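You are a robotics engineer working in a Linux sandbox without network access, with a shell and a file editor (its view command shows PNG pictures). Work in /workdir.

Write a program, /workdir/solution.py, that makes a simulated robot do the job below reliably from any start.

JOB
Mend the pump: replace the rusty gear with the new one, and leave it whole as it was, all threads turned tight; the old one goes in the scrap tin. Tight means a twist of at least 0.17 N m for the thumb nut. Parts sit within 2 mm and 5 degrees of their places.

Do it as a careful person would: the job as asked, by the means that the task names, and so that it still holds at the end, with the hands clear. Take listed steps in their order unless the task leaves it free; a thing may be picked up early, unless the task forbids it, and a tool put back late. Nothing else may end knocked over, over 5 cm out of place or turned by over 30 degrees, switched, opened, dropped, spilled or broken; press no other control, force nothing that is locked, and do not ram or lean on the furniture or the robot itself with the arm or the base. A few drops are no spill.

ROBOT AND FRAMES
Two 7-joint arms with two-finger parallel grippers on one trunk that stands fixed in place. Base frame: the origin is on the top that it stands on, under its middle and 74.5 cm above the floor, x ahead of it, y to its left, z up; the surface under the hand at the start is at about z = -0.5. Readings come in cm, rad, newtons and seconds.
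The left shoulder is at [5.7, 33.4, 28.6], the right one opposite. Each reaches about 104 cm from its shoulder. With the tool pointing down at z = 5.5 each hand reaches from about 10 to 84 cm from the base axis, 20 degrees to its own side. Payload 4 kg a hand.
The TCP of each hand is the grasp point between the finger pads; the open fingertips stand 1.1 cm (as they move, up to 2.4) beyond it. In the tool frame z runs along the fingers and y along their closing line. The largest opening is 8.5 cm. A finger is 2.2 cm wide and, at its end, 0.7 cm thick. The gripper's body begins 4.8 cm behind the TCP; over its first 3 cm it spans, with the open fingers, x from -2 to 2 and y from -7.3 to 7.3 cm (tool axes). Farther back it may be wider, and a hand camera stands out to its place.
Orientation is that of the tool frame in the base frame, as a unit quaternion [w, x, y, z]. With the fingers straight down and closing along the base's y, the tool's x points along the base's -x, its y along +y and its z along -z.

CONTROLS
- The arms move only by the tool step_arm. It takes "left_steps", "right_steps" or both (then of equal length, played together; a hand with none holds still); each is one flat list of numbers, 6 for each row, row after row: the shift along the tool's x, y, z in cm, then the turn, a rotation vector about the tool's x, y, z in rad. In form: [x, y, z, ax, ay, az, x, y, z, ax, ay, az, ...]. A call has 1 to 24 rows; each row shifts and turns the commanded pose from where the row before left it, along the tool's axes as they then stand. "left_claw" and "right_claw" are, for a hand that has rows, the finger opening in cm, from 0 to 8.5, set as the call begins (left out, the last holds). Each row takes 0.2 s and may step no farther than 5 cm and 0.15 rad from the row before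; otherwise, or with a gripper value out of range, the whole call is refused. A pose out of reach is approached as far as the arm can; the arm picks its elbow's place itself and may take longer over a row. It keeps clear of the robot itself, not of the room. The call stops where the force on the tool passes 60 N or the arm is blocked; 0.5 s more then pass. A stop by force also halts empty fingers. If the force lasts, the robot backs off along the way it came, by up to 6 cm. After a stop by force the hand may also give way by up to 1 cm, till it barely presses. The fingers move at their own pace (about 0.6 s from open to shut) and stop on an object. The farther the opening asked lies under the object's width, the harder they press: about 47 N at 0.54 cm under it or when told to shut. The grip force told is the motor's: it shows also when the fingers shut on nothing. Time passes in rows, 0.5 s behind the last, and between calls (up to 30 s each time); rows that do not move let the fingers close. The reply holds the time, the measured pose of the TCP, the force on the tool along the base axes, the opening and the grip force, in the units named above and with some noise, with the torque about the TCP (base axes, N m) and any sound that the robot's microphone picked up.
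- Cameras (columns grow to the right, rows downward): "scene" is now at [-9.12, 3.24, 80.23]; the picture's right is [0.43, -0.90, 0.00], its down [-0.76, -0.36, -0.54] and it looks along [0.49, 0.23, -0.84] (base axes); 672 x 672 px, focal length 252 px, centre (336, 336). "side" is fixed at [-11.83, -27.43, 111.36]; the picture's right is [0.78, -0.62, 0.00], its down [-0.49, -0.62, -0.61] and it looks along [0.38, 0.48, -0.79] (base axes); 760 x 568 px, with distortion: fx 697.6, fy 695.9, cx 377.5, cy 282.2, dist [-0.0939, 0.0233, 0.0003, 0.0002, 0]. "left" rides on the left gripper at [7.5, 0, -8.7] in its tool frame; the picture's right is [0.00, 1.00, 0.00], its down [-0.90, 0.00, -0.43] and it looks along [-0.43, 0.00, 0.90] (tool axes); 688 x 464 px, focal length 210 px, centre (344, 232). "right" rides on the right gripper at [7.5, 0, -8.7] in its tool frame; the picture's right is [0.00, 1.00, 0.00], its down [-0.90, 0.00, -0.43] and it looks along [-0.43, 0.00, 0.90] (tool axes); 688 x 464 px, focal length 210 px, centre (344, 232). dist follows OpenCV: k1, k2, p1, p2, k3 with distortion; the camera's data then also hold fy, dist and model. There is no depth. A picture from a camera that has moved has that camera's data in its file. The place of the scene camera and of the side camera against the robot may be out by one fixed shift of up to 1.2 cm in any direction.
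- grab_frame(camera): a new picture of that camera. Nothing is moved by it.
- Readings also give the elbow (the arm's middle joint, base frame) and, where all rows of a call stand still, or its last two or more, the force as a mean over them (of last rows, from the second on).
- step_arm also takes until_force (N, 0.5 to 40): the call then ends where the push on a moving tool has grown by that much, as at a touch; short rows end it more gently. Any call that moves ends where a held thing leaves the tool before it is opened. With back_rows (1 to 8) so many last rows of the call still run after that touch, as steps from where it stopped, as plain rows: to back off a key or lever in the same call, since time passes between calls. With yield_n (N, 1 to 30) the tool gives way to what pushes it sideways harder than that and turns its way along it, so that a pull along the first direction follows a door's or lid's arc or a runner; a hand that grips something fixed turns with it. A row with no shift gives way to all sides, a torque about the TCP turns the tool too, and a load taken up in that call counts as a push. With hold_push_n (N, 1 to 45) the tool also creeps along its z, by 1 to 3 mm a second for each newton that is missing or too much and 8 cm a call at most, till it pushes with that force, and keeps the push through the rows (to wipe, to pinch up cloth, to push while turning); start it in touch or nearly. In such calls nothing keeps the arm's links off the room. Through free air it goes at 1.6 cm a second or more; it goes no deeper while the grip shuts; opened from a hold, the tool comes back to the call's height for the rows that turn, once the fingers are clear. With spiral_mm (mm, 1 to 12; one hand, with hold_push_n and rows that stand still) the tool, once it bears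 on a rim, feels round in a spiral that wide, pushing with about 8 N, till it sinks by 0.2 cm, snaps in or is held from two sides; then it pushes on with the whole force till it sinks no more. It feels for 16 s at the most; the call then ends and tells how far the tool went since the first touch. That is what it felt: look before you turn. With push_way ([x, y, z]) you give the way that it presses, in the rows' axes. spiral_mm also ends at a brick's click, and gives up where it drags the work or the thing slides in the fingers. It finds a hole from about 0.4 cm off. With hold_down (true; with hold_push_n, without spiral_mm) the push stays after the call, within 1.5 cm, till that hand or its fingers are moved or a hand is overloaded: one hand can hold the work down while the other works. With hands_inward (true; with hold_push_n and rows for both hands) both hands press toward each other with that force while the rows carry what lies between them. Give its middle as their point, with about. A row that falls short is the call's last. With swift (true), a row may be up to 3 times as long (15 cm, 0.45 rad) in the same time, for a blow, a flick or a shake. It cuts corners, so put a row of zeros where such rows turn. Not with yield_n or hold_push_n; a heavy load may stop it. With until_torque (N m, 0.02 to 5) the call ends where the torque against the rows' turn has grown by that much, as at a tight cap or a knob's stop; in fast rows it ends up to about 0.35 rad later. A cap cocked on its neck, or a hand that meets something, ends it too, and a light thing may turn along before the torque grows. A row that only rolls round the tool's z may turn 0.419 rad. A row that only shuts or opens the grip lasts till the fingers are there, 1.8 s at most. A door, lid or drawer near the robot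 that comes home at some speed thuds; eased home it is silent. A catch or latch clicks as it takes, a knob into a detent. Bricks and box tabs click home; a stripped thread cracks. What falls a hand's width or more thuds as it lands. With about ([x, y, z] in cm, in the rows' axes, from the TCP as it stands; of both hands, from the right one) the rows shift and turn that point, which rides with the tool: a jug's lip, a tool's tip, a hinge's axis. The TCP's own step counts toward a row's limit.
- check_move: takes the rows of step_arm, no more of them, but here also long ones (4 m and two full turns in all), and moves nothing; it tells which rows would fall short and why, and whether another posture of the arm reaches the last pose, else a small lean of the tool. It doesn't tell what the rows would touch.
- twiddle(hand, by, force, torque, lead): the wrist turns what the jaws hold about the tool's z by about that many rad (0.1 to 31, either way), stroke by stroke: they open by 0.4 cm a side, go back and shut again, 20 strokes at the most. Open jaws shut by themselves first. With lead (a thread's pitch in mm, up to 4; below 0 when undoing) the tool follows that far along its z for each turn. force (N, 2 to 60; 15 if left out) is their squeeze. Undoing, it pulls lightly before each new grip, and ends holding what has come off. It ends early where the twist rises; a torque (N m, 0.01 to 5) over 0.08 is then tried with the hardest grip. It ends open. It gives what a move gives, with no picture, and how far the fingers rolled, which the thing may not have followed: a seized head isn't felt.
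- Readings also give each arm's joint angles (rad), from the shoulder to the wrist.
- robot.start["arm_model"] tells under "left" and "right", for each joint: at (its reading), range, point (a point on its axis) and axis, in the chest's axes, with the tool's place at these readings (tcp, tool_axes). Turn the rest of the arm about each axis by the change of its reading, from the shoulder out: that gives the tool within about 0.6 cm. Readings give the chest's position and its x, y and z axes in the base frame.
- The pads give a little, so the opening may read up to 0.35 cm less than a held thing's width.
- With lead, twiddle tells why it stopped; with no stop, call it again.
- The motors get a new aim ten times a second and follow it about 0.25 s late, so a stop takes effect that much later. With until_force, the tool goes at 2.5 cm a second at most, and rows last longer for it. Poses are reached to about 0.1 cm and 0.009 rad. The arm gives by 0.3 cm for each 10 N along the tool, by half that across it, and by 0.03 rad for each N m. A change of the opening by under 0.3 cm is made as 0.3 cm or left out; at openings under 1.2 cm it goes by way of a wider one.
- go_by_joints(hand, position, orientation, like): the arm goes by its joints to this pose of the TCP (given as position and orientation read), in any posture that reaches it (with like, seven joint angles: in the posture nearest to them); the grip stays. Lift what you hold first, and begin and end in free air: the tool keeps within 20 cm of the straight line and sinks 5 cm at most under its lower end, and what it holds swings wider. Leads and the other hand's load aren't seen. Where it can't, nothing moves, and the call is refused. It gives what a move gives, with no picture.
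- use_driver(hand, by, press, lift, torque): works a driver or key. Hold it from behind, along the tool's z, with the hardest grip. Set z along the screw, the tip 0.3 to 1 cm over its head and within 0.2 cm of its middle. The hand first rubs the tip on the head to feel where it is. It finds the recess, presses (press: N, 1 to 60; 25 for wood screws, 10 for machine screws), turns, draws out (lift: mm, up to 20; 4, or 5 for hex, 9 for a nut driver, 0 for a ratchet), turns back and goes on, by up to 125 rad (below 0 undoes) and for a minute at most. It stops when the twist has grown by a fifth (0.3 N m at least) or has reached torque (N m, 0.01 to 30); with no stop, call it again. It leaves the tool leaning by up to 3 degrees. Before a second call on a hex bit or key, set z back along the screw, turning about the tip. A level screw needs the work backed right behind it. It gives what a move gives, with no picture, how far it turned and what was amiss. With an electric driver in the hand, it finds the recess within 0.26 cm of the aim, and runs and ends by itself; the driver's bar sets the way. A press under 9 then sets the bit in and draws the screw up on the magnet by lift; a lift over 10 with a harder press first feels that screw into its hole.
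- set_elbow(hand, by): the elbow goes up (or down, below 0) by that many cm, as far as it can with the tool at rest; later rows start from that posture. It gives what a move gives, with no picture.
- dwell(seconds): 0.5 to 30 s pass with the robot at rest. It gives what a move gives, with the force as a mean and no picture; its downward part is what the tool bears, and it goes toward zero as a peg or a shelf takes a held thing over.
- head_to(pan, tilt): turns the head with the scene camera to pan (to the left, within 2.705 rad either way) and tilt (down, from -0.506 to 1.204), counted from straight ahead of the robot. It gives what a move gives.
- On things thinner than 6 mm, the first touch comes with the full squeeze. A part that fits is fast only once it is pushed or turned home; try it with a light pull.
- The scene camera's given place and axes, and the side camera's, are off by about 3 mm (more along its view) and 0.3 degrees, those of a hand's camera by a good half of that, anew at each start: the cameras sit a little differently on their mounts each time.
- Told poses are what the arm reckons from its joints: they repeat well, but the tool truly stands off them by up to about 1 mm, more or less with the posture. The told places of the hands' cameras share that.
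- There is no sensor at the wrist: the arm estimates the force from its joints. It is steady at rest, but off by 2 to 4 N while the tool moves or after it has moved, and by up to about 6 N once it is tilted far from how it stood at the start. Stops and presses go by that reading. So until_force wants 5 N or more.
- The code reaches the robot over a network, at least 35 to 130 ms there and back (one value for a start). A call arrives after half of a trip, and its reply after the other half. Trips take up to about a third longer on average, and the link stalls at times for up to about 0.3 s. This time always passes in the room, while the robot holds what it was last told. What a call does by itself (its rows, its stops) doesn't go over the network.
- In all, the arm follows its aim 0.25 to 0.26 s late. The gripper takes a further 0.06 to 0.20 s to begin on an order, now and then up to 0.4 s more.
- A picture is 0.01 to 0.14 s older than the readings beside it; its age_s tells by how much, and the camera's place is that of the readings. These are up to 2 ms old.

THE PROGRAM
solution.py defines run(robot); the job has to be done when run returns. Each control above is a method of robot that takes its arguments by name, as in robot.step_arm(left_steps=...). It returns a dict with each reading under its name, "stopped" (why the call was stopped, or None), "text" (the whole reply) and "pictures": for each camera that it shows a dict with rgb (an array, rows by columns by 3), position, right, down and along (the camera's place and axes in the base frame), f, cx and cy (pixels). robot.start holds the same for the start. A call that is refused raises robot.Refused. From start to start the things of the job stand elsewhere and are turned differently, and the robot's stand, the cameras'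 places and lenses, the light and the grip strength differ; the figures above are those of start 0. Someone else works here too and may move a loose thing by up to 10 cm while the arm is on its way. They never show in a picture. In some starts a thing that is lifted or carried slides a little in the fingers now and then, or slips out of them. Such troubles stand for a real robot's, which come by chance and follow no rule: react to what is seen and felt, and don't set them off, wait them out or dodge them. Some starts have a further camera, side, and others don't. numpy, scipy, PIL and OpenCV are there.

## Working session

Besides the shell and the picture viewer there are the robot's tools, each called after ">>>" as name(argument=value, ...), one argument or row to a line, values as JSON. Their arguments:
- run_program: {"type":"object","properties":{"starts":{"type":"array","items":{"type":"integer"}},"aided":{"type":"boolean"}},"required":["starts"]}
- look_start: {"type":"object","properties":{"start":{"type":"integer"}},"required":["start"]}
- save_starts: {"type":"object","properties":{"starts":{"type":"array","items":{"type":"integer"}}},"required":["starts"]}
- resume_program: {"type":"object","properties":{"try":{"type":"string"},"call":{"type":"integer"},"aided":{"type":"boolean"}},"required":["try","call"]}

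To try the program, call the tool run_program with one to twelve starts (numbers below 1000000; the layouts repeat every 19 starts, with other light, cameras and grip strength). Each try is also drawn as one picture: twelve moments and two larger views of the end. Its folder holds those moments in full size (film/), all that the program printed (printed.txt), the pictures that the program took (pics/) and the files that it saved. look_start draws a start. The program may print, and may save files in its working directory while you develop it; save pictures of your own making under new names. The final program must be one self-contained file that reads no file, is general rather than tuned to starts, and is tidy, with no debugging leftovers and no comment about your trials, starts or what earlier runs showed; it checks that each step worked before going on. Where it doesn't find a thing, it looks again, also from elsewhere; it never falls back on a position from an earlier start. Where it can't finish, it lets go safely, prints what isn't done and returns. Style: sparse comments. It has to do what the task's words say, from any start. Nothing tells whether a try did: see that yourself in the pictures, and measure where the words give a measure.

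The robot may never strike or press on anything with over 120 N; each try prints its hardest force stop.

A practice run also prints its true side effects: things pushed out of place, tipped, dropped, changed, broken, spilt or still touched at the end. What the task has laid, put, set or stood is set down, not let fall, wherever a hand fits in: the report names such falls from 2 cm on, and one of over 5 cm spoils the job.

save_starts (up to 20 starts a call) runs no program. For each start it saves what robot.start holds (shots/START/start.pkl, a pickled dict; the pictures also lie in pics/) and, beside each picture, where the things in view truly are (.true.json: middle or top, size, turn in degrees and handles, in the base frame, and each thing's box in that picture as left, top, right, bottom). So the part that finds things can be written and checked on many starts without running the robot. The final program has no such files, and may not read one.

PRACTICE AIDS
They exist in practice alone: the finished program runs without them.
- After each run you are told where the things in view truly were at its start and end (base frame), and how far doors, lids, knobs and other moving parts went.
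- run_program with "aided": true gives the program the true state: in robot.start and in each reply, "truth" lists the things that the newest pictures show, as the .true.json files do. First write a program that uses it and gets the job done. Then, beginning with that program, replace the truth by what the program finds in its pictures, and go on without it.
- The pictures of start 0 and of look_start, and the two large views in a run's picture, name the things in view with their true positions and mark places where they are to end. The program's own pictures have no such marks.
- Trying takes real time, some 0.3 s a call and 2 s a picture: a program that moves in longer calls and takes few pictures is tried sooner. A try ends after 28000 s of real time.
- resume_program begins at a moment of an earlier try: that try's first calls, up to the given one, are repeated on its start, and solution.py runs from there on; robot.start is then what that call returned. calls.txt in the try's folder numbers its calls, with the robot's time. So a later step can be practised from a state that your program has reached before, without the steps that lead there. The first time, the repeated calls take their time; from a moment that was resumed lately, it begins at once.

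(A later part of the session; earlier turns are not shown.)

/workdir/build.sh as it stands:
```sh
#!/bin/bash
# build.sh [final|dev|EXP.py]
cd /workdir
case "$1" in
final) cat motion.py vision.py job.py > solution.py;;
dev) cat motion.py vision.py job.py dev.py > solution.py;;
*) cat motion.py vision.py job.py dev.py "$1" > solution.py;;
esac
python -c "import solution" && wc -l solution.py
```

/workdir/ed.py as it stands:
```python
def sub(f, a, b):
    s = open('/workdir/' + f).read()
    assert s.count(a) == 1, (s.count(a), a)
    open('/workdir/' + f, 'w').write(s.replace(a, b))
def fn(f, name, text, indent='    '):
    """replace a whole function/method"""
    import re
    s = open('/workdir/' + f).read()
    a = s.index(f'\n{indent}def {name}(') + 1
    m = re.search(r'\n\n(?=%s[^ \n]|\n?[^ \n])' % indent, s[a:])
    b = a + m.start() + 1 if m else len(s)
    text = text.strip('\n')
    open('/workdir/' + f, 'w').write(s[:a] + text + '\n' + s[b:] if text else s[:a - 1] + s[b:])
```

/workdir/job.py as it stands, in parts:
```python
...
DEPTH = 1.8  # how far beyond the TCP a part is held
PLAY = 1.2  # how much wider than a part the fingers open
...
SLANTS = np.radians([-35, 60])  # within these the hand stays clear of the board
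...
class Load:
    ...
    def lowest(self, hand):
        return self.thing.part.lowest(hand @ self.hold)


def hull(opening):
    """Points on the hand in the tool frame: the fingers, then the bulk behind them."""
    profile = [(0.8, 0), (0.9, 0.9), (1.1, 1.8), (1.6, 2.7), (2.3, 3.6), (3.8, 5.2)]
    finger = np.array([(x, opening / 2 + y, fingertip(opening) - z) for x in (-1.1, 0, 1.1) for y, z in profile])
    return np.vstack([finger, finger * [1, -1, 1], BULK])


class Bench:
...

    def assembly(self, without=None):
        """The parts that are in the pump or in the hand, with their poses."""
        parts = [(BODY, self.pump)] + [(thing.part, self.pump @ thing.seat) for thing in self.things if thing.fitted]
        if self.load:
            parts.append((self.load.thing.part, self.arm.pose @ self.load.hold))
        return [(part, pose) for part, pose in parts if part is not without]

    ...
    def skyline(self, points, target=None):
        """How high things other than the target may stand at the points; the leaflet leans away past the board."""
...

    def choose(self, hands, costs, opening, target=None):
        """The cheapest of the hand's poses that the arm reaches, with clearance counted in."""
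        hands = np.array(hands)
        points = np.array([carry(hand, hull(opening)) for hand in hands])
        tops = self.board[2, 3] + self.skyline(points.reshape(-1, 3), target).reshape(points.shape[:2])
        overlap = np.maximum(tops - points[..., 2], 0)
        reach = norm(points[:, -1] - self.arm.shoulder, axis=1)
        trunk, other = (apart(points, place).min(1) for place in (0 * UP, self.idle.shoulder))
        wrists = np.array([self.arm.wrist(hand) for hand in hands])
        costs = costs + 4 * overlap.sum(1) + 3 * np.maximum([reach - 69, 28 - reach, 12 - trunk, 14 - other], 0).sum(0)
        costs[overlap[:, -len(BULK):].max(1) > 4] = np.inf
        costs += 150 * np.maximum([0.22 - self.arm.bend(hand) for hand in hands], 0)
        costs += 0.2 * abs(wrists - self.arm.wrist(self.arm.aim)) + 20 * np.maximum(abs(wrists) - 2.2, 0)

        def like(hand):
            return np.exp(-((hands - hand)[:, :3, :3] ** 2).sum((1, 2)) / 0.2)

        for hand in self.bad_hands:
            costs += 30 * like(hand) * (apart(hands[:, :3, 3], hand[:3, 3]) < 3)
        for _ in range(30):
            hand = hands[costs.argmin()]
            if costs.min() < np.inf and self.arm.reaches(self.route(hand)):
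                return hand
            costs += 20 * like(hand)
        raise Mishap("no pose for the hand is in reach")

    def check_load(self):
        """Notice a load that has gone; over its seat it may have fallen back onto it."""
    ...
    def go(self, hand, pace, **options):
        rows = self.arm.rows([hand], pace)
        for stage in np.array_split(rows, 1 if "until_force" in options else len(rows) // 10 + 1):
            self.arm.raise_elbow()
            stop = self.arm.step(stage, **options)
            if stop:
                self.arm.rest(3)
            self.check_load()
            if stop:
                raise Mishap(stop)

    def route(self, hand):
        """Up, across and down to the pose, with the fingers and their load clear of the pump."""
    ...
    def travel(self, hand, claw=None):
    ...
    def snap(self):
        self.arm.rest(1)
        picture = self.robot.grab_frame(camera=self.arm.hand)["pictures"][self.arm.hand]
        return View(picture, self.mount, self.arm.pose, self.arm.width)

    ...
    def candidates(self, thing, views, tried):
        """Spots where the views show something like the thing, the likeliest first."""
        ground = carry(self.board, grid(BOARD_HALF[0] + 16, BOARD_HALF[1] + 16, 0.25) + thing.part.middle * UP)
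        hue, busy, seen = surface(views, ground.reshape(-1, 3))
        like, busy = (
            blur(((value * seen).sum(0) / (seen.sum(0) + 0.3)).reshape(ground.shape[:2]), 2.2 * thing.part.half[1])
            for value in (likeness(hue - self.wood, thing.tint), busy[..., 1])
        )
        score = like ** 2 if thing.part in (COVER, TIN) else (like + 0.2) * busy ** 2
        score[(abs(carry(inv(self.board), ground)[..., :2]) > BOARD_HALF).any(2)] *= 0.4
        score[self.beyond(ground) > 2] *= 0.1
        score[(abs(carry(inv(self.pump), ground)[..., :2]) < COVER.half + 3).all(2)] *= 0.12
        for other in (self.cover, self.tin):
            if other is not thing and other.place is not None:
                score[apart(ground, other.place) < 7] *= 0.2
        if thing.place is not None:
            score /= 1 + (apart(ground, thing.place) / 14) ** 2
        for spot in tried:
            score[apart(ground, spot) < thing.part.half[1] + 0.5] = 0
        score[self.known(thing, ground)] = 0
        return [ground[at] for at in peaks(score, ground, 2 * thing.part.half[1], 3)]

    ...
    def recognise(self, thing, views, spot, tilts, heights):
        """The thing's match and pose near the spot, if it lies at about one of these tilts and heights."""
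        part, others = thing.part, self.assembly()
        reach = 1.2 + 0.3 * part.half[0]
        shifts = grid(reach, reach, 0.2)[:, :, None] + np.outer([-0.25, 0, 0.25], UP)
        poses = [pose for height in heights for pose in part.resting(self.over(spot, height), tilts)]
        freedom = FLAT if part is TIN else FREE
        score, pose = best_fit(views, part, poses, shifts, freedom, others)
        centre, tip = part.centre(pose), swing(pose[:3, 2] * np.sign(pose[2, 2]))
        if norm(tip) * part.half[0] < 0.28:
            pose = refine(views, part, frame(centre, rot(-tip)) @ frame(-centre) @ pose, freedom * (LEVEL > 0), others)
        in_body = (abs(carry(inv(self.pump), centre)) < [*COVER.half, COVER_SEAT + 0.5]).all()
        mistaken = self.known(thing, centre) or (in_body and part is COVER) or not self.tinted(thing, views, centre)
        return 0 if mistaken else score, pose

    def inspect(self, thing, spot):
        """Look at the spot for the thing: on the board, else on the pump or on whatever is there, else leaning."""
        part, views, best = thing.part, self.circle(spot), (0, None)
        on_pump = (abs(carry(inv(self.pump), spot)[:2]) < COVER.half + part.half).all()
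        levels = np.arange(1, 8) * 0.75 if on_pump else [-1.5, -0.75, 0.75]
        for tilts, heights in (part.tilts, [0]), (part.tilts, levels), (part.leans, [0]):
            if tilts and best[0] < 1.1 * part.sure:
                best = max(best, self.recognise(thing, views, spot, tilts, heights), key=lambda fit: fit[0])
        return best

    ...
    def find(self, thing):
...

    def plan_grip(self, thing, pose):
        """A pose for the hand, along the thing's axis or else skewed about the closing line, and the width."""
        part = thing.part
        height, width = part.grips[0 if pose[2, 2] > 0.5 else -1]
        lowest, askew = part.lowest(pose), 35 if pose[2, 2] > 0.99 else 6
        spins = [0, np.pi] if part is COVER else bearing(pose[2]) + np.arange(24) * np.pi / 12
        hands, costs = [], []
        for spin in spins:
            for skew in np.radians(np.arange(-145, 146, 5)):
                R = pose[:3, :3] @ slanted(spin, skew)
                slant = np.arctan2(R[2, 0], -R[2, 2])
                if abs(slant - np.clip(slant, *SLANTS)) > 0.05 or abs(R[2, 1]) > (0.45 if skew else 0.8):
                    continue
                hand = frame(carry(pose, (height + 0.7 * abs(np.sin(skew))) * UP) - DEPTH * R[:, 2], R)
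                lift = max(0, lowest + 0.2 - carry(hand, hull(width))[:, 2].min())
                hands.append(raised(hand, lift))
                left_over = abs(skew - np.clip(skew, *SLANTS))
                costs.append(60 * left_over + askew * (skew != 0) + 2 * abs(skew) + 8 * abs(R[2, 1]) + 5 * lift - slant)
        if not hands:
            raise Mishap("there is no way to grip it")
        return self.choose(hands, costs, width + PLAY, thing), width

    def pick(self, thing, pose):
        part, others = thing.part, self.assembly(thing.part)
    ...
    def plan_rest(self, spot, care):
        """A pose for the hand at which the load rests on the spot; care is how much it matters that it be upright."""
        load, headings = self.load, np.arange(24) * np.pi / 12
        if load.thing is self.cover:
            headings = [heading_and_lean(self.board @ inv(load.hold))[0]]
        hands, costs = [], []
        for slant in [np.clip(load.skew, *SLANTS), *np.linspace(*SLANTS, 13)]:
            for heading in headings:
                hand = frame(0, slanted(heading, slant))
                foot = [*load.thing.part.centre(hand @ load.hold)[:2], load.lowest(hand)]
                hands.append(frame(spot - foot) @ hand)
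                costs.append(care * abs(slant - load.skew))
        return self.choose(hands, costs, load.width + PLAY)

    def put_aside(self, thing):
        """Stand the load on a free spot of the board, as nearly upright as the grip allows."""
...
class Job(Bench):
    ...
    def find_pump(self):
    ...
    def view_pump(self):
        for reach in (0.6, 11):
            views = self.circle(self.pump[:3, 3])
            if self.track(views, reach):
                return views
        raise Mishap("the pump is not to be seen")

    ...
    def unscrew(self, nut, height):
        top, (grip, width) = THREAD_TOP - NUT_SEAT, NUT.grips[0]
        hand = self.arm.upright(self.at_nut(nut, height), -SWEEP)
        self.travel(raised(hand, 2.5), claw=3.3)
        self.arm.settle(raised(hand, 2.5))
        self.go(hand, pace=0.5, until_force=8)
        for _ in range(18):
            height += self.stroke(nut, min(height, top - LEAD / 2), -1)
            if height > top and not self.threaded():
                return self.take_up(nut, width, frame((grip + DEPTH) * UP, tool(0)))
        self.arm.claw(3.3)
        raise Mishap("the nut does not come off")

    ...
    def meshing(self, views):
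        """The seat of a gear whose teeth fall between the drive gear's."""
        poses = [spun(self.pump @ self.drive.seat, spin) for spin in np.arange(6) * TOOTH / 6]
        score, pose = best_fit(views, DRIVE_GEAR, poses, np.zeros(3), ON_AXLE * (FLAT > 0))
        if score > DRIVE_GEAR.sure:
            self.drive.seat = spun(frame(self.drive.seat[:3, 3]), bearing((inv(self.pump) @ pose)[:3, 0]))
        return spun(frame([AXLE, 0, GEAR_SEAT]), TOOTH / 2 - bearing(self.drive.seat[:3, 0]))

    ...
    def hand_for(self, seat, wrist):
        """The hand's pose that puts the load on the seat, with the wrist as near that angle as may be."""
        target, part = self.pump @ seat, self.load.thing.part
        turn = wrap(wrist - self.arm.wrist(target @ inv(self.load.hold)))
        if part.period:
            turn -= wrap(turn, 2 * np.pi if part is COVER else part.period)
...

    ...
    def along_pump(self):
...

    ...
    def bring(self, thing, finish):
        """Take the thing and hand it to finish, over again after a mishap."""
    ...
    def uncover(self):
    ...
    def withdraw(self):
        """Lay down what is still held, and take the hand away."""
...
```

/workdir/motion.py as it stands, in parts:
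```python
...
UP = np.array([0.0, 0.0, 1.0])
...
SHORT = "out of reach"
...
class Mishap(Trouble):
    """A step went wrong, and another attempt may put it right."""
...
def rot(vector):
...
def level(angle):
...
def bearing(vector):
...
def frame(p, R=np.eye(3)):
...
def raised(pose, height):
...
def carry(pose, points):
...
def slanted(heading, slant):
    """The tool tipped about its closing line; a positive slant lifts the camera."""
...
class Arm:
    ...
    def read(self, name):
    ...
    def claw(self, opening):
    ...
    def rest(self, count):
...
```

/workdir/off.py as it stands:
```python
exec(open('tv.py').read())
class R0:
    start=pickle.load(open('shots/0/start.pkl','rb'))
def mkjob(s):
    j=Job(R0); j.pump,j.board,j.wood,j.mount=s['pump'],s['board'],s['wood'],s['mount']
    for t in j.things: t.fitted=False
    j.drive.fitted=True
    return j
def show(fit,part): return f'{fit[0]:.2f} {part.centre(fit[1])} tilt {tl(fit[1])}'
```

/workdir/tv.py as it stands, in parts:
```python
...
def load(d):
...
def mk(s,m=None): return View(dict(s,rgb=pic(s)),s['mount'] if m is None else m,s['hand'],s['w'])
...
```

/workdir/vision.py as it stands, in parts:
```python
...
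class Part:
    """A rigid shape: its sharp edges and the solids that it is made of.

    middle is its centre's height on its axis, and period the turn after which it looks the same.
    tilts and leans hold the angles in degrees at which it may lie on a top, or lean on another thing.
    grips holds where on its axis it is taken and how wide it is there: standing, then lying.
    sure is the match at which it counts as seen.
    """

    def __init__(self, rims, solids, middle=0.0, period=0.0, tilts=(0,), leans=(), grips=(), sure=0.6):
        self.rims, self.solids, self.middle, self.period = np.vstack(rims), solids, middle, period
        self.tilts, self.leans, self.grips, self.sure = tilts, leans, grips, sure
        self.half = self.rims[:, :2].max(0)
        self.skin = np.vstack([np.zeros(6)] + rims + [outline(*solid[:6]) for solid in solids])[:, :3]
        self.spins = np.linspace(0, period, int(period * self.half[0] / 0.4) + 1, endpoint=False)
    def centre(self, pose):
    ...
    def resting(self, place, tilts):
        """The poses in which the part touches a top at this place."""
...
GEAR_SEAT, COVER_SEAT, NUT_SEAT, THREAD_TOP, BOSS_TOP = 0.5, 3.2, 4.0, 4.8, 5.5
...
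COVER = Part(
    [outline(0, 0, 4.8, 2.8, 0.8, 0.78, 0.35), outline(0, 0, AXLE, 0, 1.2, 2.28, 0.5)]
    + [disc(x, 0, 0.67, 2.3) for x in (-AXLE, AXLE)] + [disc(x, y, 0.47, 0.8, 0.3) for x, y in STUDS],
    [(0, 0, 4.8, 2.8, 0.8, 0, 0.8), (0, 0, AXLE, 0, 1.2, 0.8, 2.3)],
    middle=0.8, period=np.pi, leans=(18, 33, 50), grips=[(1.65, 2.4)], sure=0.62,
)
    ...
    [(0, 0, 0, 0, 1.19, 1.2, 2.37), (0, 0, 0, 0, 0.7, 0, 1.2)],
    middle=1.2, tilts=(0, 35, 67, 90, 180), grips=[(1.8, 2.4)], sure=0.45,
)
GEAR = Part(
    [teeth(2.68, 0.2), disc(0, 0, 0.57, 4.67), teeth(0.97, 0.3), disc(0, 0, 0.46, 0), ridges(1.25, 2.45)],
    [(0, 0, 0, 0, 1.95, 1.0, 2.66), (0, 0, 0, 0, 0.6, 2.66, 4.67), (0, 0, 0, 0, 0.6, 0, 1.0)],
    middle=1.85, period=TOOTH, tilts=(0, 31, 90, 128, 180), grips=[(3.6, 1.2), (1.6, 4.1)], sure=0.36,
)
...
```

View /workdir/runs/022_start205/film.png

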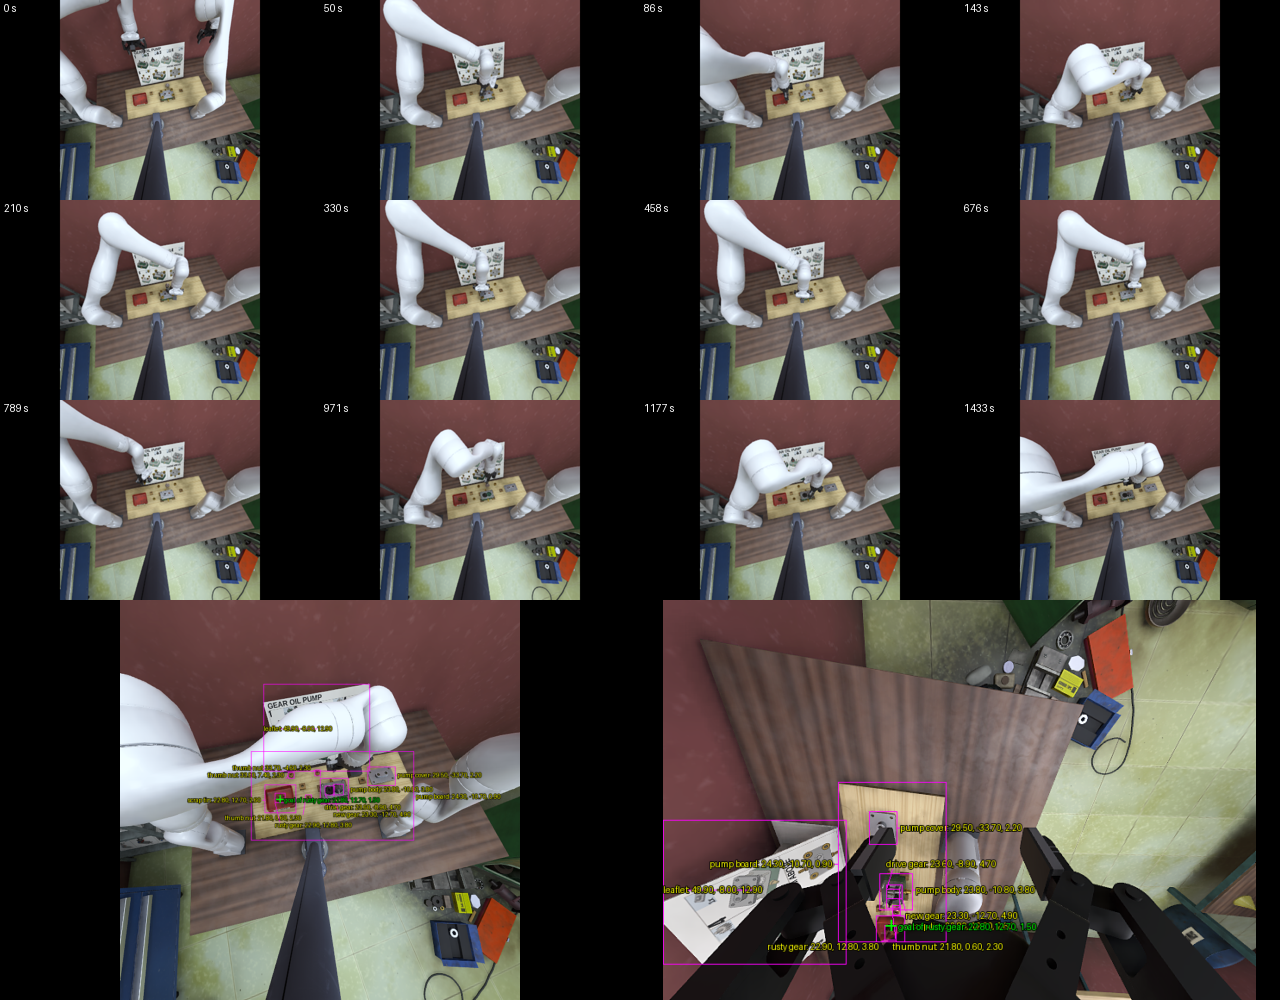

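```bash
cd /workdir && ls runs/022_start205/pics | tr '\n' ' ' | sed 's/[0-9]*_[a-z]*.json//g' | cut -c1-2000; cat > pv.py <<'E'
import sys,glob,cv2,numpy as np
d=glob.glob('runs/'+sys.argv[1])[0]; a,b=int(sys.argv[2]),int(sys.argv[3])
F=[f for f in sorted(glob.glob(d+'/pics/*.png'),key=lambda f:int(f.split('/')[-1].split('_')[0])) if a<=int(f.split('/')[-1].split('_')[0])<=b][:12]
c=[cv2.putText(cv2.resize(cv2.imread(f)[20:340,130:560],(516,384),interpolation=cv2.INTER_CUBIC),f.split('/')[-1],(5,376),0,.6,(0,255,255),2) for f in F]
c+=[c[0]*0]*(-len(c)%3)
cv2.imwrite('/tmp/a.png',np.vstack([np.hstack(c[i:i+3]) for i in range(0,len(c),3)]))
E
python pv.py 022_start205 655 715
```

```text
 000_left.png  000_right.png  000_scene.png  000_side.png  008_scene.png  021_left.png  026_left.png  031_left.png  036_left.png  042_left.png  055_left.png  060_left.png  065_left.png  069_left.png  073_left.png  080_left.png  084_left.png  088_left.png  093_left.png  177_left.png  181_left.png  193_left.png  197_left.png  201_left.png  276_left.png  279_left.png  291_left.png  295_left.png  299_left.png  398_left.png  401_left.png  413_left.png  417_left.png  421_left.png  512_left.png  515_left.png  529_left.png  533_left.png  537_left.png  541_left.png  545_left.png  549_left.png  558_left.png  562_left.png  565_left.png  579_left.png  583_left.png  587_left.png  597_left.png  601_left.png  606_left.png  611_left.png  616_left.png  621_left.png  630_left.png  635_left.png  639_left.png  644_left.png  648_left.png  652_left.png  655_left.png  659_left.png  663_left.png  674_left.png  678_left.png  688_left.png  692_left.png  696_left.png  699_left.png  703_left.png  707_left.png  721_left.png  728_left.png  732_left.png  738_left.png  750_left.png  756_left.png  760_left.png  764_left.png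  778_left.png  784_left.png  788_left.png  792_left.png  804_left.png  811_left.png  815_left.png  821_left.png  831_left.png  837_left.png  841_left.png  845_left.png  856_left.png  863_left.png  867_left.png  871_left.png  881_left.png 
```

View /tmp/a.png

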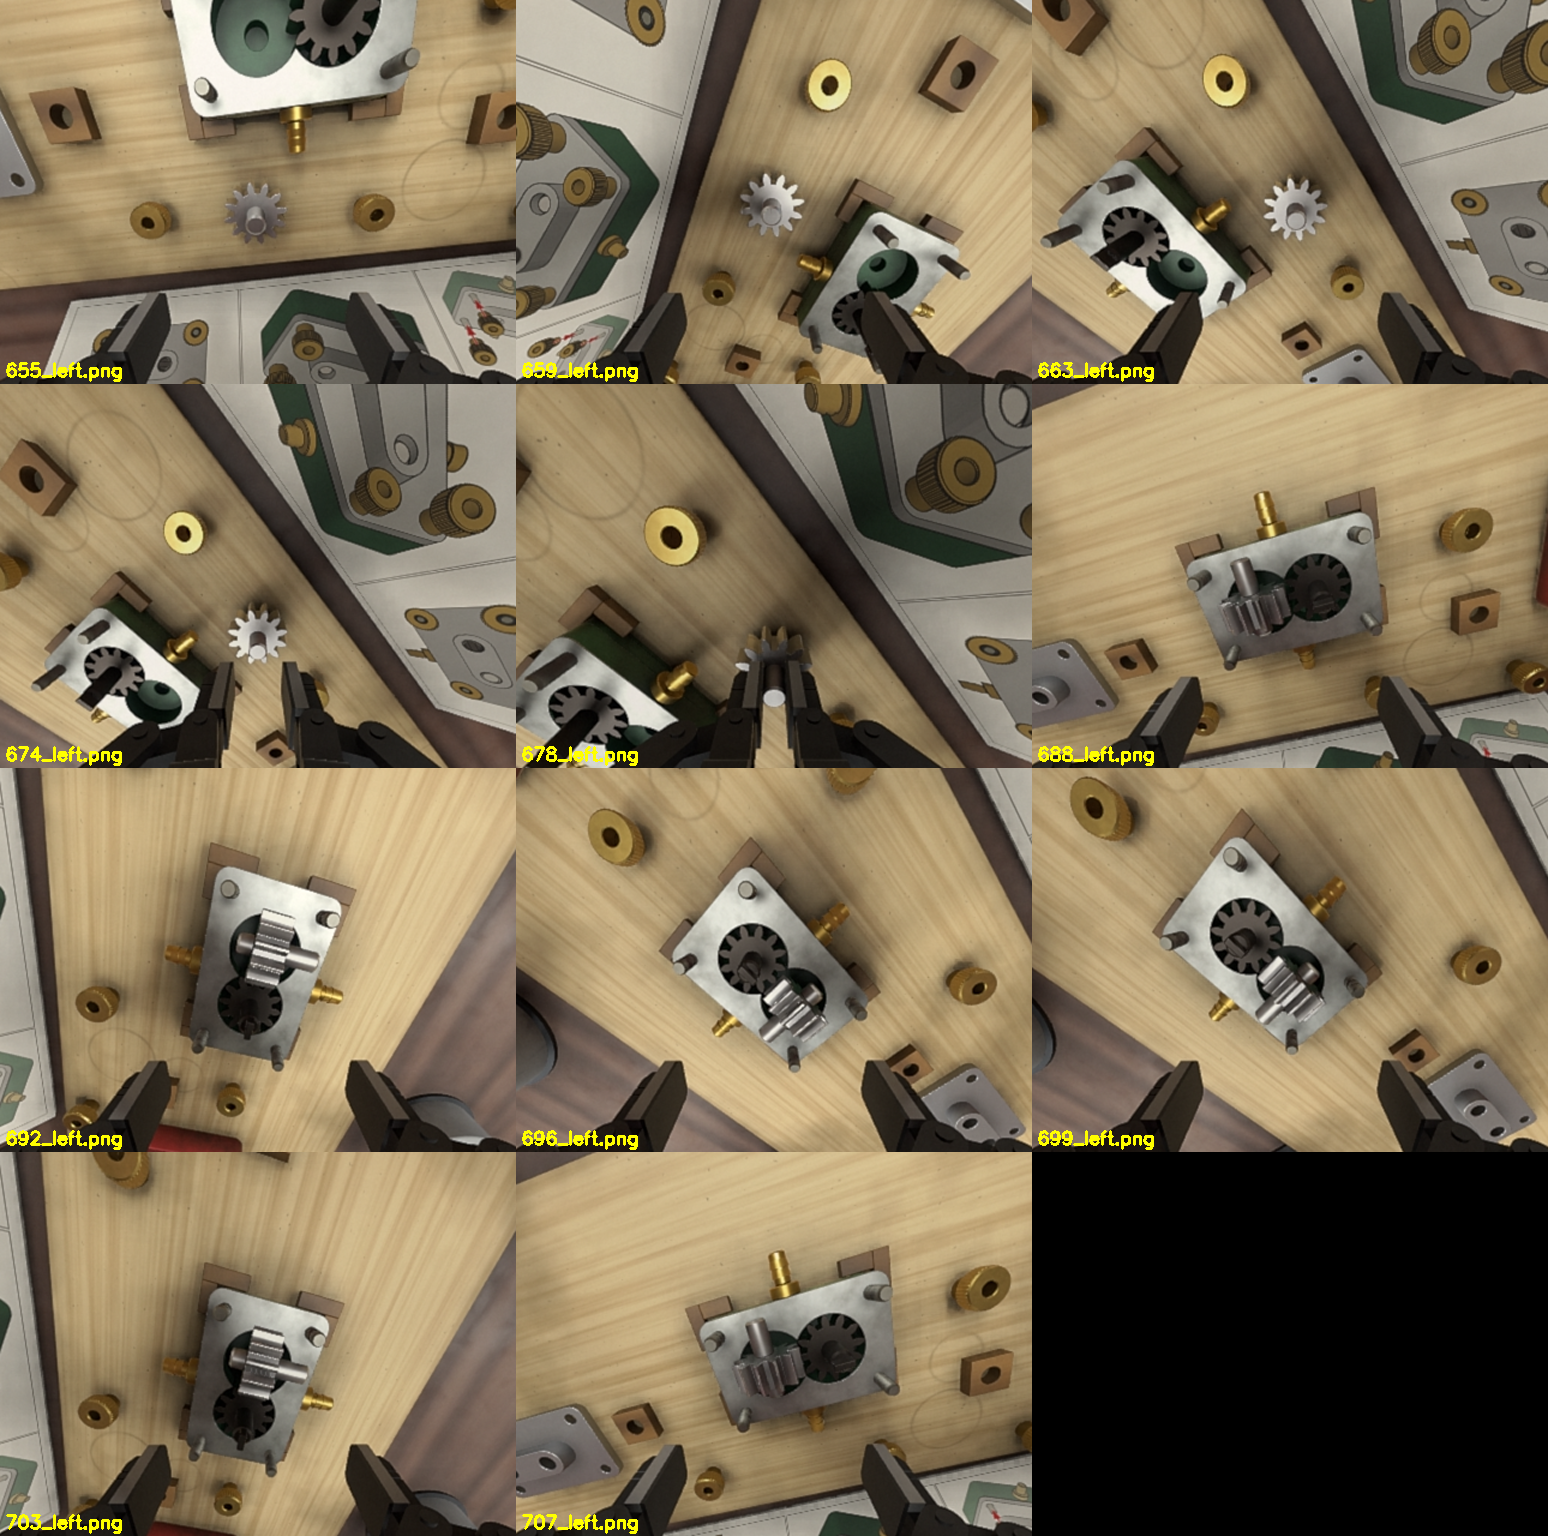

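```bash
cd /workdir && python - <<'E'
from ed import *
fn('job.py', 'plan_grip', '''
    def plan_grip(self, thing, pose):
        """A pose for the hand, along the thing's axis or else skewed about the closing line, and the width."""
        part, options = thing.part, []
        floor, askew = part.lowest(pose), 35 if pose[2, 2] > 0.99 else 6
        if self.on_pump(part.centre(pose)):
            floor = max(floor, self.pump[2, 3] + COVER_SEAT)
        grips = part.grips[-1:] if pose[2, 2] > 0.5 else part.grips
        spins = [0, np.pi] if part is COVER else bearing(pose[2]) + np.arange(24) * np.pi / 12
        for (rank, (height, width, most)), spin in itertools.product(enumerate(grips), spins):
            for skew in np.radians(np.arange(-most, most + 1, 5)):
                R = pose[:3, :3] @ slanted(spin, skew)
                slant = np.arctan2(R[2, 0], -R[2, 2])
                if abs(slant - np.clip(slant, *SLANTS)) > 0.05 or abs(R[2, 1]) > (0.45 if skew else 0.8):
                    continue
                hand = frame(carry(pose, (height + 0.7 * abs(np.sin(skew))) * UP) - DEPTH * R[:, 2], R)
                lift = max(0, floor + 0.2 - carry(hand, hull(width))[:, 2].min())
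                cost = 60 * abs(skew - np.clip(skew, *SLANTS)) + askew * (skew != 0) + 2 * abs(skew)
                options.append((raised(hand, lift), width, cost + 10 * rank + 8 * abs(R[2, 1]) + 5 * lift - slant))
        if not options:
            raise Mishap("there is no way to grip it")
        return self.choose(options, thing)
''')
sub('job.py', '''    def choose(self, hands, costs, opening, target=None):
        """The cheapest of the hand's poses that the arm reaches, with clearance counted in."""
        hands = np.array(hands)
        points = np.array([carry(hand, hull(opening)) for hand in hands])
''', '''    def choose(self, options, target=None):
        """Pose and width of the cheapest option (pose, width, cost) in reach, with clearance counted in."""
        hands, widths, costs = map(np.array, zip(*options))
        points = np.array([carry(hand, hull(width + PLAY)) for hand, width in zip(hands, widths)])
''')
sub('job.py', '''                return hand
            costs += 20''', '''                return hand, widths[costs.argmin()]
            costs += 20''')
sub('job.py', "hand[:3, 3]) < 3)", "hand[:3, 3]) < 1.5)")
sub('job.py', '''        hands, costs = [], []
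        for slant in [np.clip''', '''        options = []
        for slant in [np.clip''')
sub('job.py', '''                hands.append(frame(spot - foot) @ hand)
                costs.append(care * abs(slant - load.skew))
        return self.choose(hands, costs, load.width + PLAY)
''', '''                options.append((frame(spot - foot) @ hand, load.width, care * abs(slant - load.skew)))
        return self.choose(options)[0]
''')
sub('job.py', '''    def assembly(self''', '''    def on_pump(self, points, margin=0):
        return (abs(carry(inv(self.pump), points)[..., :2]) < COVER.half + margin).all(-1)

    def assembly(self''')
sub('job.py', "score[(abs(carry(inv(self.pump), ground)[..., :2]) < COVER.half + 3).all(2)] *= 0.12", "score[self.on_pump(ground, 3)] *= 0.12")
sub('job.py', '''        on_pump = (abs(carry(inv(self.pump), spot)[:2]) < COVER.half + part.half).all()
        levels = np.arange(1, 8) * 0.75 if on_pump else''', '''        levels = np.arange(1, 8) * 0.75 if self.on_pump(spot, part.half) else''')
sub('job.py', '''        in_body = (abs(carry(inv(self.pump), centre)) < [*COVER.half, COVER_SEAT + 0.5]).all()
''', '''        in_body = self.on_pump(centre) and centre[2] < self.pump[2, 3] + COVER_SEAT + 0.5
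''')
sub('job.py', "top, (grip, width) = THREAD_TOP", "top, (grip, width, _) = THREAD_TOP")
sub('job.py', '''                raise Mishap(stop)

    def route''', '''                raise Mishap(stop if stop == SHORT else "the hand met something")

    def route''')
sub('vision.py', "grips=[(1.65, 2.4)]", "grips=[(1.65, 2.4, 70)]")
sub('vision.py', "grips=[(1.8, 2.4)]", "grips=[(1.8, 2.4, 145)]")
sub('vision.py', "grips=[(3.6, 1.2), (1.6, 4.1)]", "grips=[(1.6, 4.1, 145), (3.6, 1.2, 90)]")
sub('vision.py', "    grips holds where on its axis it is taken and how wide it is there: standing, then lying.\n", "    grips holds height on its axis, width and greatest skew in degrees; a standing part is taken by the last.\n")
E
cat > exp_pocket.py <<'E'
def experiment(robot):
    robot._n, robot._t = 4500, time.time() + 6600
    job = Job(robot); job.find_pump(); job.find(job.tin)
    rng = np.random.default_rng(int(abs(job.pump[0, 3]) * 1000))
    def upright(thing):
        if abs(job.load.skew) > 0.06:
            job.put_aside(thing); raise Mishap('regrip')
        job.snap()
        t = min([t for t in robot.truth if thing.name in t['name']], key=lambda t: norm(t['centre'] - job.arm.p))
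        print('RESULT held', carry(inv(job.arm.pose), t['centre']), t['tilt'])
    def drop(thing, r, low):
        hand = job.route(job.hand_for(thing.seat, job.along_pump()))[1]
        hand[:3, 3] += r * level(rng.uniform(0, 7)) - low * UP
        job.travel(hand)
        job.arm.claw(job.load.width + 1); job.arm.claw(0); job.arm.rest(10); job.snap()
        print('RESULT dropped', thing.name, 'at', carry(inv(job.board), job.arm.p), [(carry(inv(job.board), t['centre']).round(1), t['tilt']) for t in robot.truth if thing.name in t['name'] and min(norm(carry(job.pump @ n.seat, 1.3 * UP) - t['centre']) if n.place is None else norm(n.place - t['centre']) - 1 for n in job.nuts) > .4])
        try: job.check_load()
        except Mishap: pass
    try:
        for n in job.nuts: job.bring(n, job.put_aside)
        job.uncover(); job.bring(job.old, job.scrap)
        job.old.seat, job.new.seat = None, job.meshing(job.view_pump())
        for r in (0.3, rng.uniform(0.5, 1.5), rng.uniform(1, 2.5), rng.uniform(1.5, 3), rng.uniform(2.5, 5)):
            job.bring(job.new, upright)
            try: drop(job.new, r, 0)
            except Mishap as e: print('drop', e)
        job.bring(job.new, job.fit_gear)
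        print('RESULT fitted')
    except Trouble as e: print('RESULT FAIL', e)
    job.withdraw()
    print('done')
E
./build.sh exp_pocket.py; awk 'length>120 {print FILENAME": "FNR": "length}' motion.py vision.py job.py
python - <<'E'
import sys; sys.argv=['x']
exec(open('/workdir/off.py').read())
S=load('021_start14')
j=mkjob(S[-1]); j.arm,j.idle=j.idle,j.arm; j.views=[mk(s) for s in S if s['call'] in (44,48,52)]
j.arm.reaches=lambda p: True
for yaw in range(0,360,45):
  for tilt in (50,80):
    pose=j.pump@frame([1.8,0,3.6],rot(UP*np.radians(yaw))@rot([0,np.radians(tilt),0]))@frame(-1.6*UP)
    t=time.time();h,w=j.plan_grip(j.new,pose); L=Load(j.new,w,inv(h)@pose,None)
    P=carry(h,hull(w+PLAY)); ov=np.maximum(j.board[2,3]+j.skyline(P,j.new)-P[:,2],0)
    print(yaw,tilt,w,'slant',round(np.degrees(np.arctan2(h[2,0],-h[2,2]))),'skew',round(np.degrees(L.skew)),'roll',round(h[2,1],2),'ov',ov.sum().round(1),round(time.time()-t,2))
E
```

```text
1440 solution.py
0 50 1.2 slant 14 skew -35 roll 0.2 ov 1.1 0.15
0 80 4.1 slant -20 skew 60 roll -0.0 ov 0.0 0.18
45 50 1.2 slant 50 skew 0 roll -0.0 ov 0.0 0.15
45 80 4.1 slant 45 skew -35 roll -0.25 ov 0.0 0.18
90 50 1.2 slant 0 skew 50 roll 0.0 ov 0.0 0.16
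90 80 4.1 slant -35 skew 45 roll -0.25 ov 1.5 0.18
135 50 1.2 slant 14 skew 60 roll -0.38 ov 0.9 0.16
135 80 4.1 slant -20 skew 60 roll 0.25 ov 0.0 0.19
180 50 1.2 slant -20 skew 30 roll 0.0 ov 0.0 0.16
180 80 4.1 slant -20 skew 60 roll 0.0 ov 0.0 0.19
225 50 1.2 slant 9 skew 55 roll 0.38 ov 1.1 0.15
225 80 4.1 slant -20 skew 60 roll -0.25 ov 0.0 0.18
270 50 1.2 slant 0 skew 50 roll 0.0 ov 0.0 0.15
270 80 4.1 slant -20 skew 60 roll 0.25 ov 2.3 0.19
315 50 1.2 slant 20 skew -30 roll 0.0 ov 0.0 0.16
315 80 4.1 slant -20 skew 60 roll -0.25 ov 0.0 0.18
```

```bash
cd /workdir && python - <<'E'
from ed import *
sub('job.py', "cost + 10 * rank + 8 * abs(R[2, 1]) + 5 * lift - slant", "cost + 3 * rank + 8 * abs(R[2, 1]) + 12 * lift - slant")
E
./build.sh exp_pocket.py; awk 'length>120 {print FILENAME": "FNR": "length}' motion.py vision.py job.py
cat > pk.py <<'E'
import sys; sys.argv=['x']
exec(open('/workdir/off.py').read())
S=load('021_start14')
j=mkjob(S[-1]); j.arm,j.idle=j.idle,j.arm; j.views=[mk(s) for s in S if s['call'] in (44,48,52)]
j.arm.reaches=lambda p: True
def rep(tag,pose):
    h,w=j.plan_grip(j.new,pose); L=Load(j.new,w,inv(h)@pose,None)
    P=carry(h,hull(w+PLAY)); ov=np.maximum(j.board[2,3]+j.skyline(P,j.new)-P[:,2],0)
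    print(tag,w,'slant',round(np.degrees(np.arctan2(h[2,0],-h[2,2]))),'skew',round(np.degrees(L.skew)),'roll',round(h[2,1],2),'ov',ov.sum().round(1))
for yaw in range(0,360,45):
    rep(('pocket',yaw),j.pump@frame([1.8,0,3.6],rot(UP*np.radians(yaw))@rot([0,np.radians(80),0]))@frame(-1.6*UP))
for tilt in (31,90,128,180):
    pose=next(GEAR.resting(carry(j.pump,[20,-4,0]),[tilt])); j.new.place=GEAR.centre(pose); rep(('board',tilt),pose)
E
python pk.py
```

```text
1440 solution.py
('pocket', 0) 4.1 slant -20 skew 60 roll -0.0 ov 0.0
('pocket', 45) 1.2 slant -20 skew 60 roll 0.0 ov 0.0
('pocket', 90) 1.2 slant -30 skew 50 roll 0.0 ov 0.7
('pocket', 135) 4.1 slant -25 skew 55 roll 0.0 ov 2.6
('pocket', 180) 4.1 slant -20 skew 60 roll 0.0 ov 0.0
('pocket', 225) 4.1 slant -20 skew 60 roll -0.25 ov 0.0
('pocket', 270) 1.2 slant -20 skew 60 roll 0.25 ov 1.3
('pocket', 315) 1.2 slant -20 skew 60 roll 0.0 ov 0.0
('board', 31) 1.2 slant 6 skew -25 roll -0.0 ov 0.0
('board', 90) 4.1 slant -20 skew 70 roll 0.26 ov 0.0
('board', 128) 4.1 slant 62 skew -70 roll -0.39 ov 0.0
('board', 180) 4.1 slant 60 skew -120 roll 0.0 ov 0.0
```

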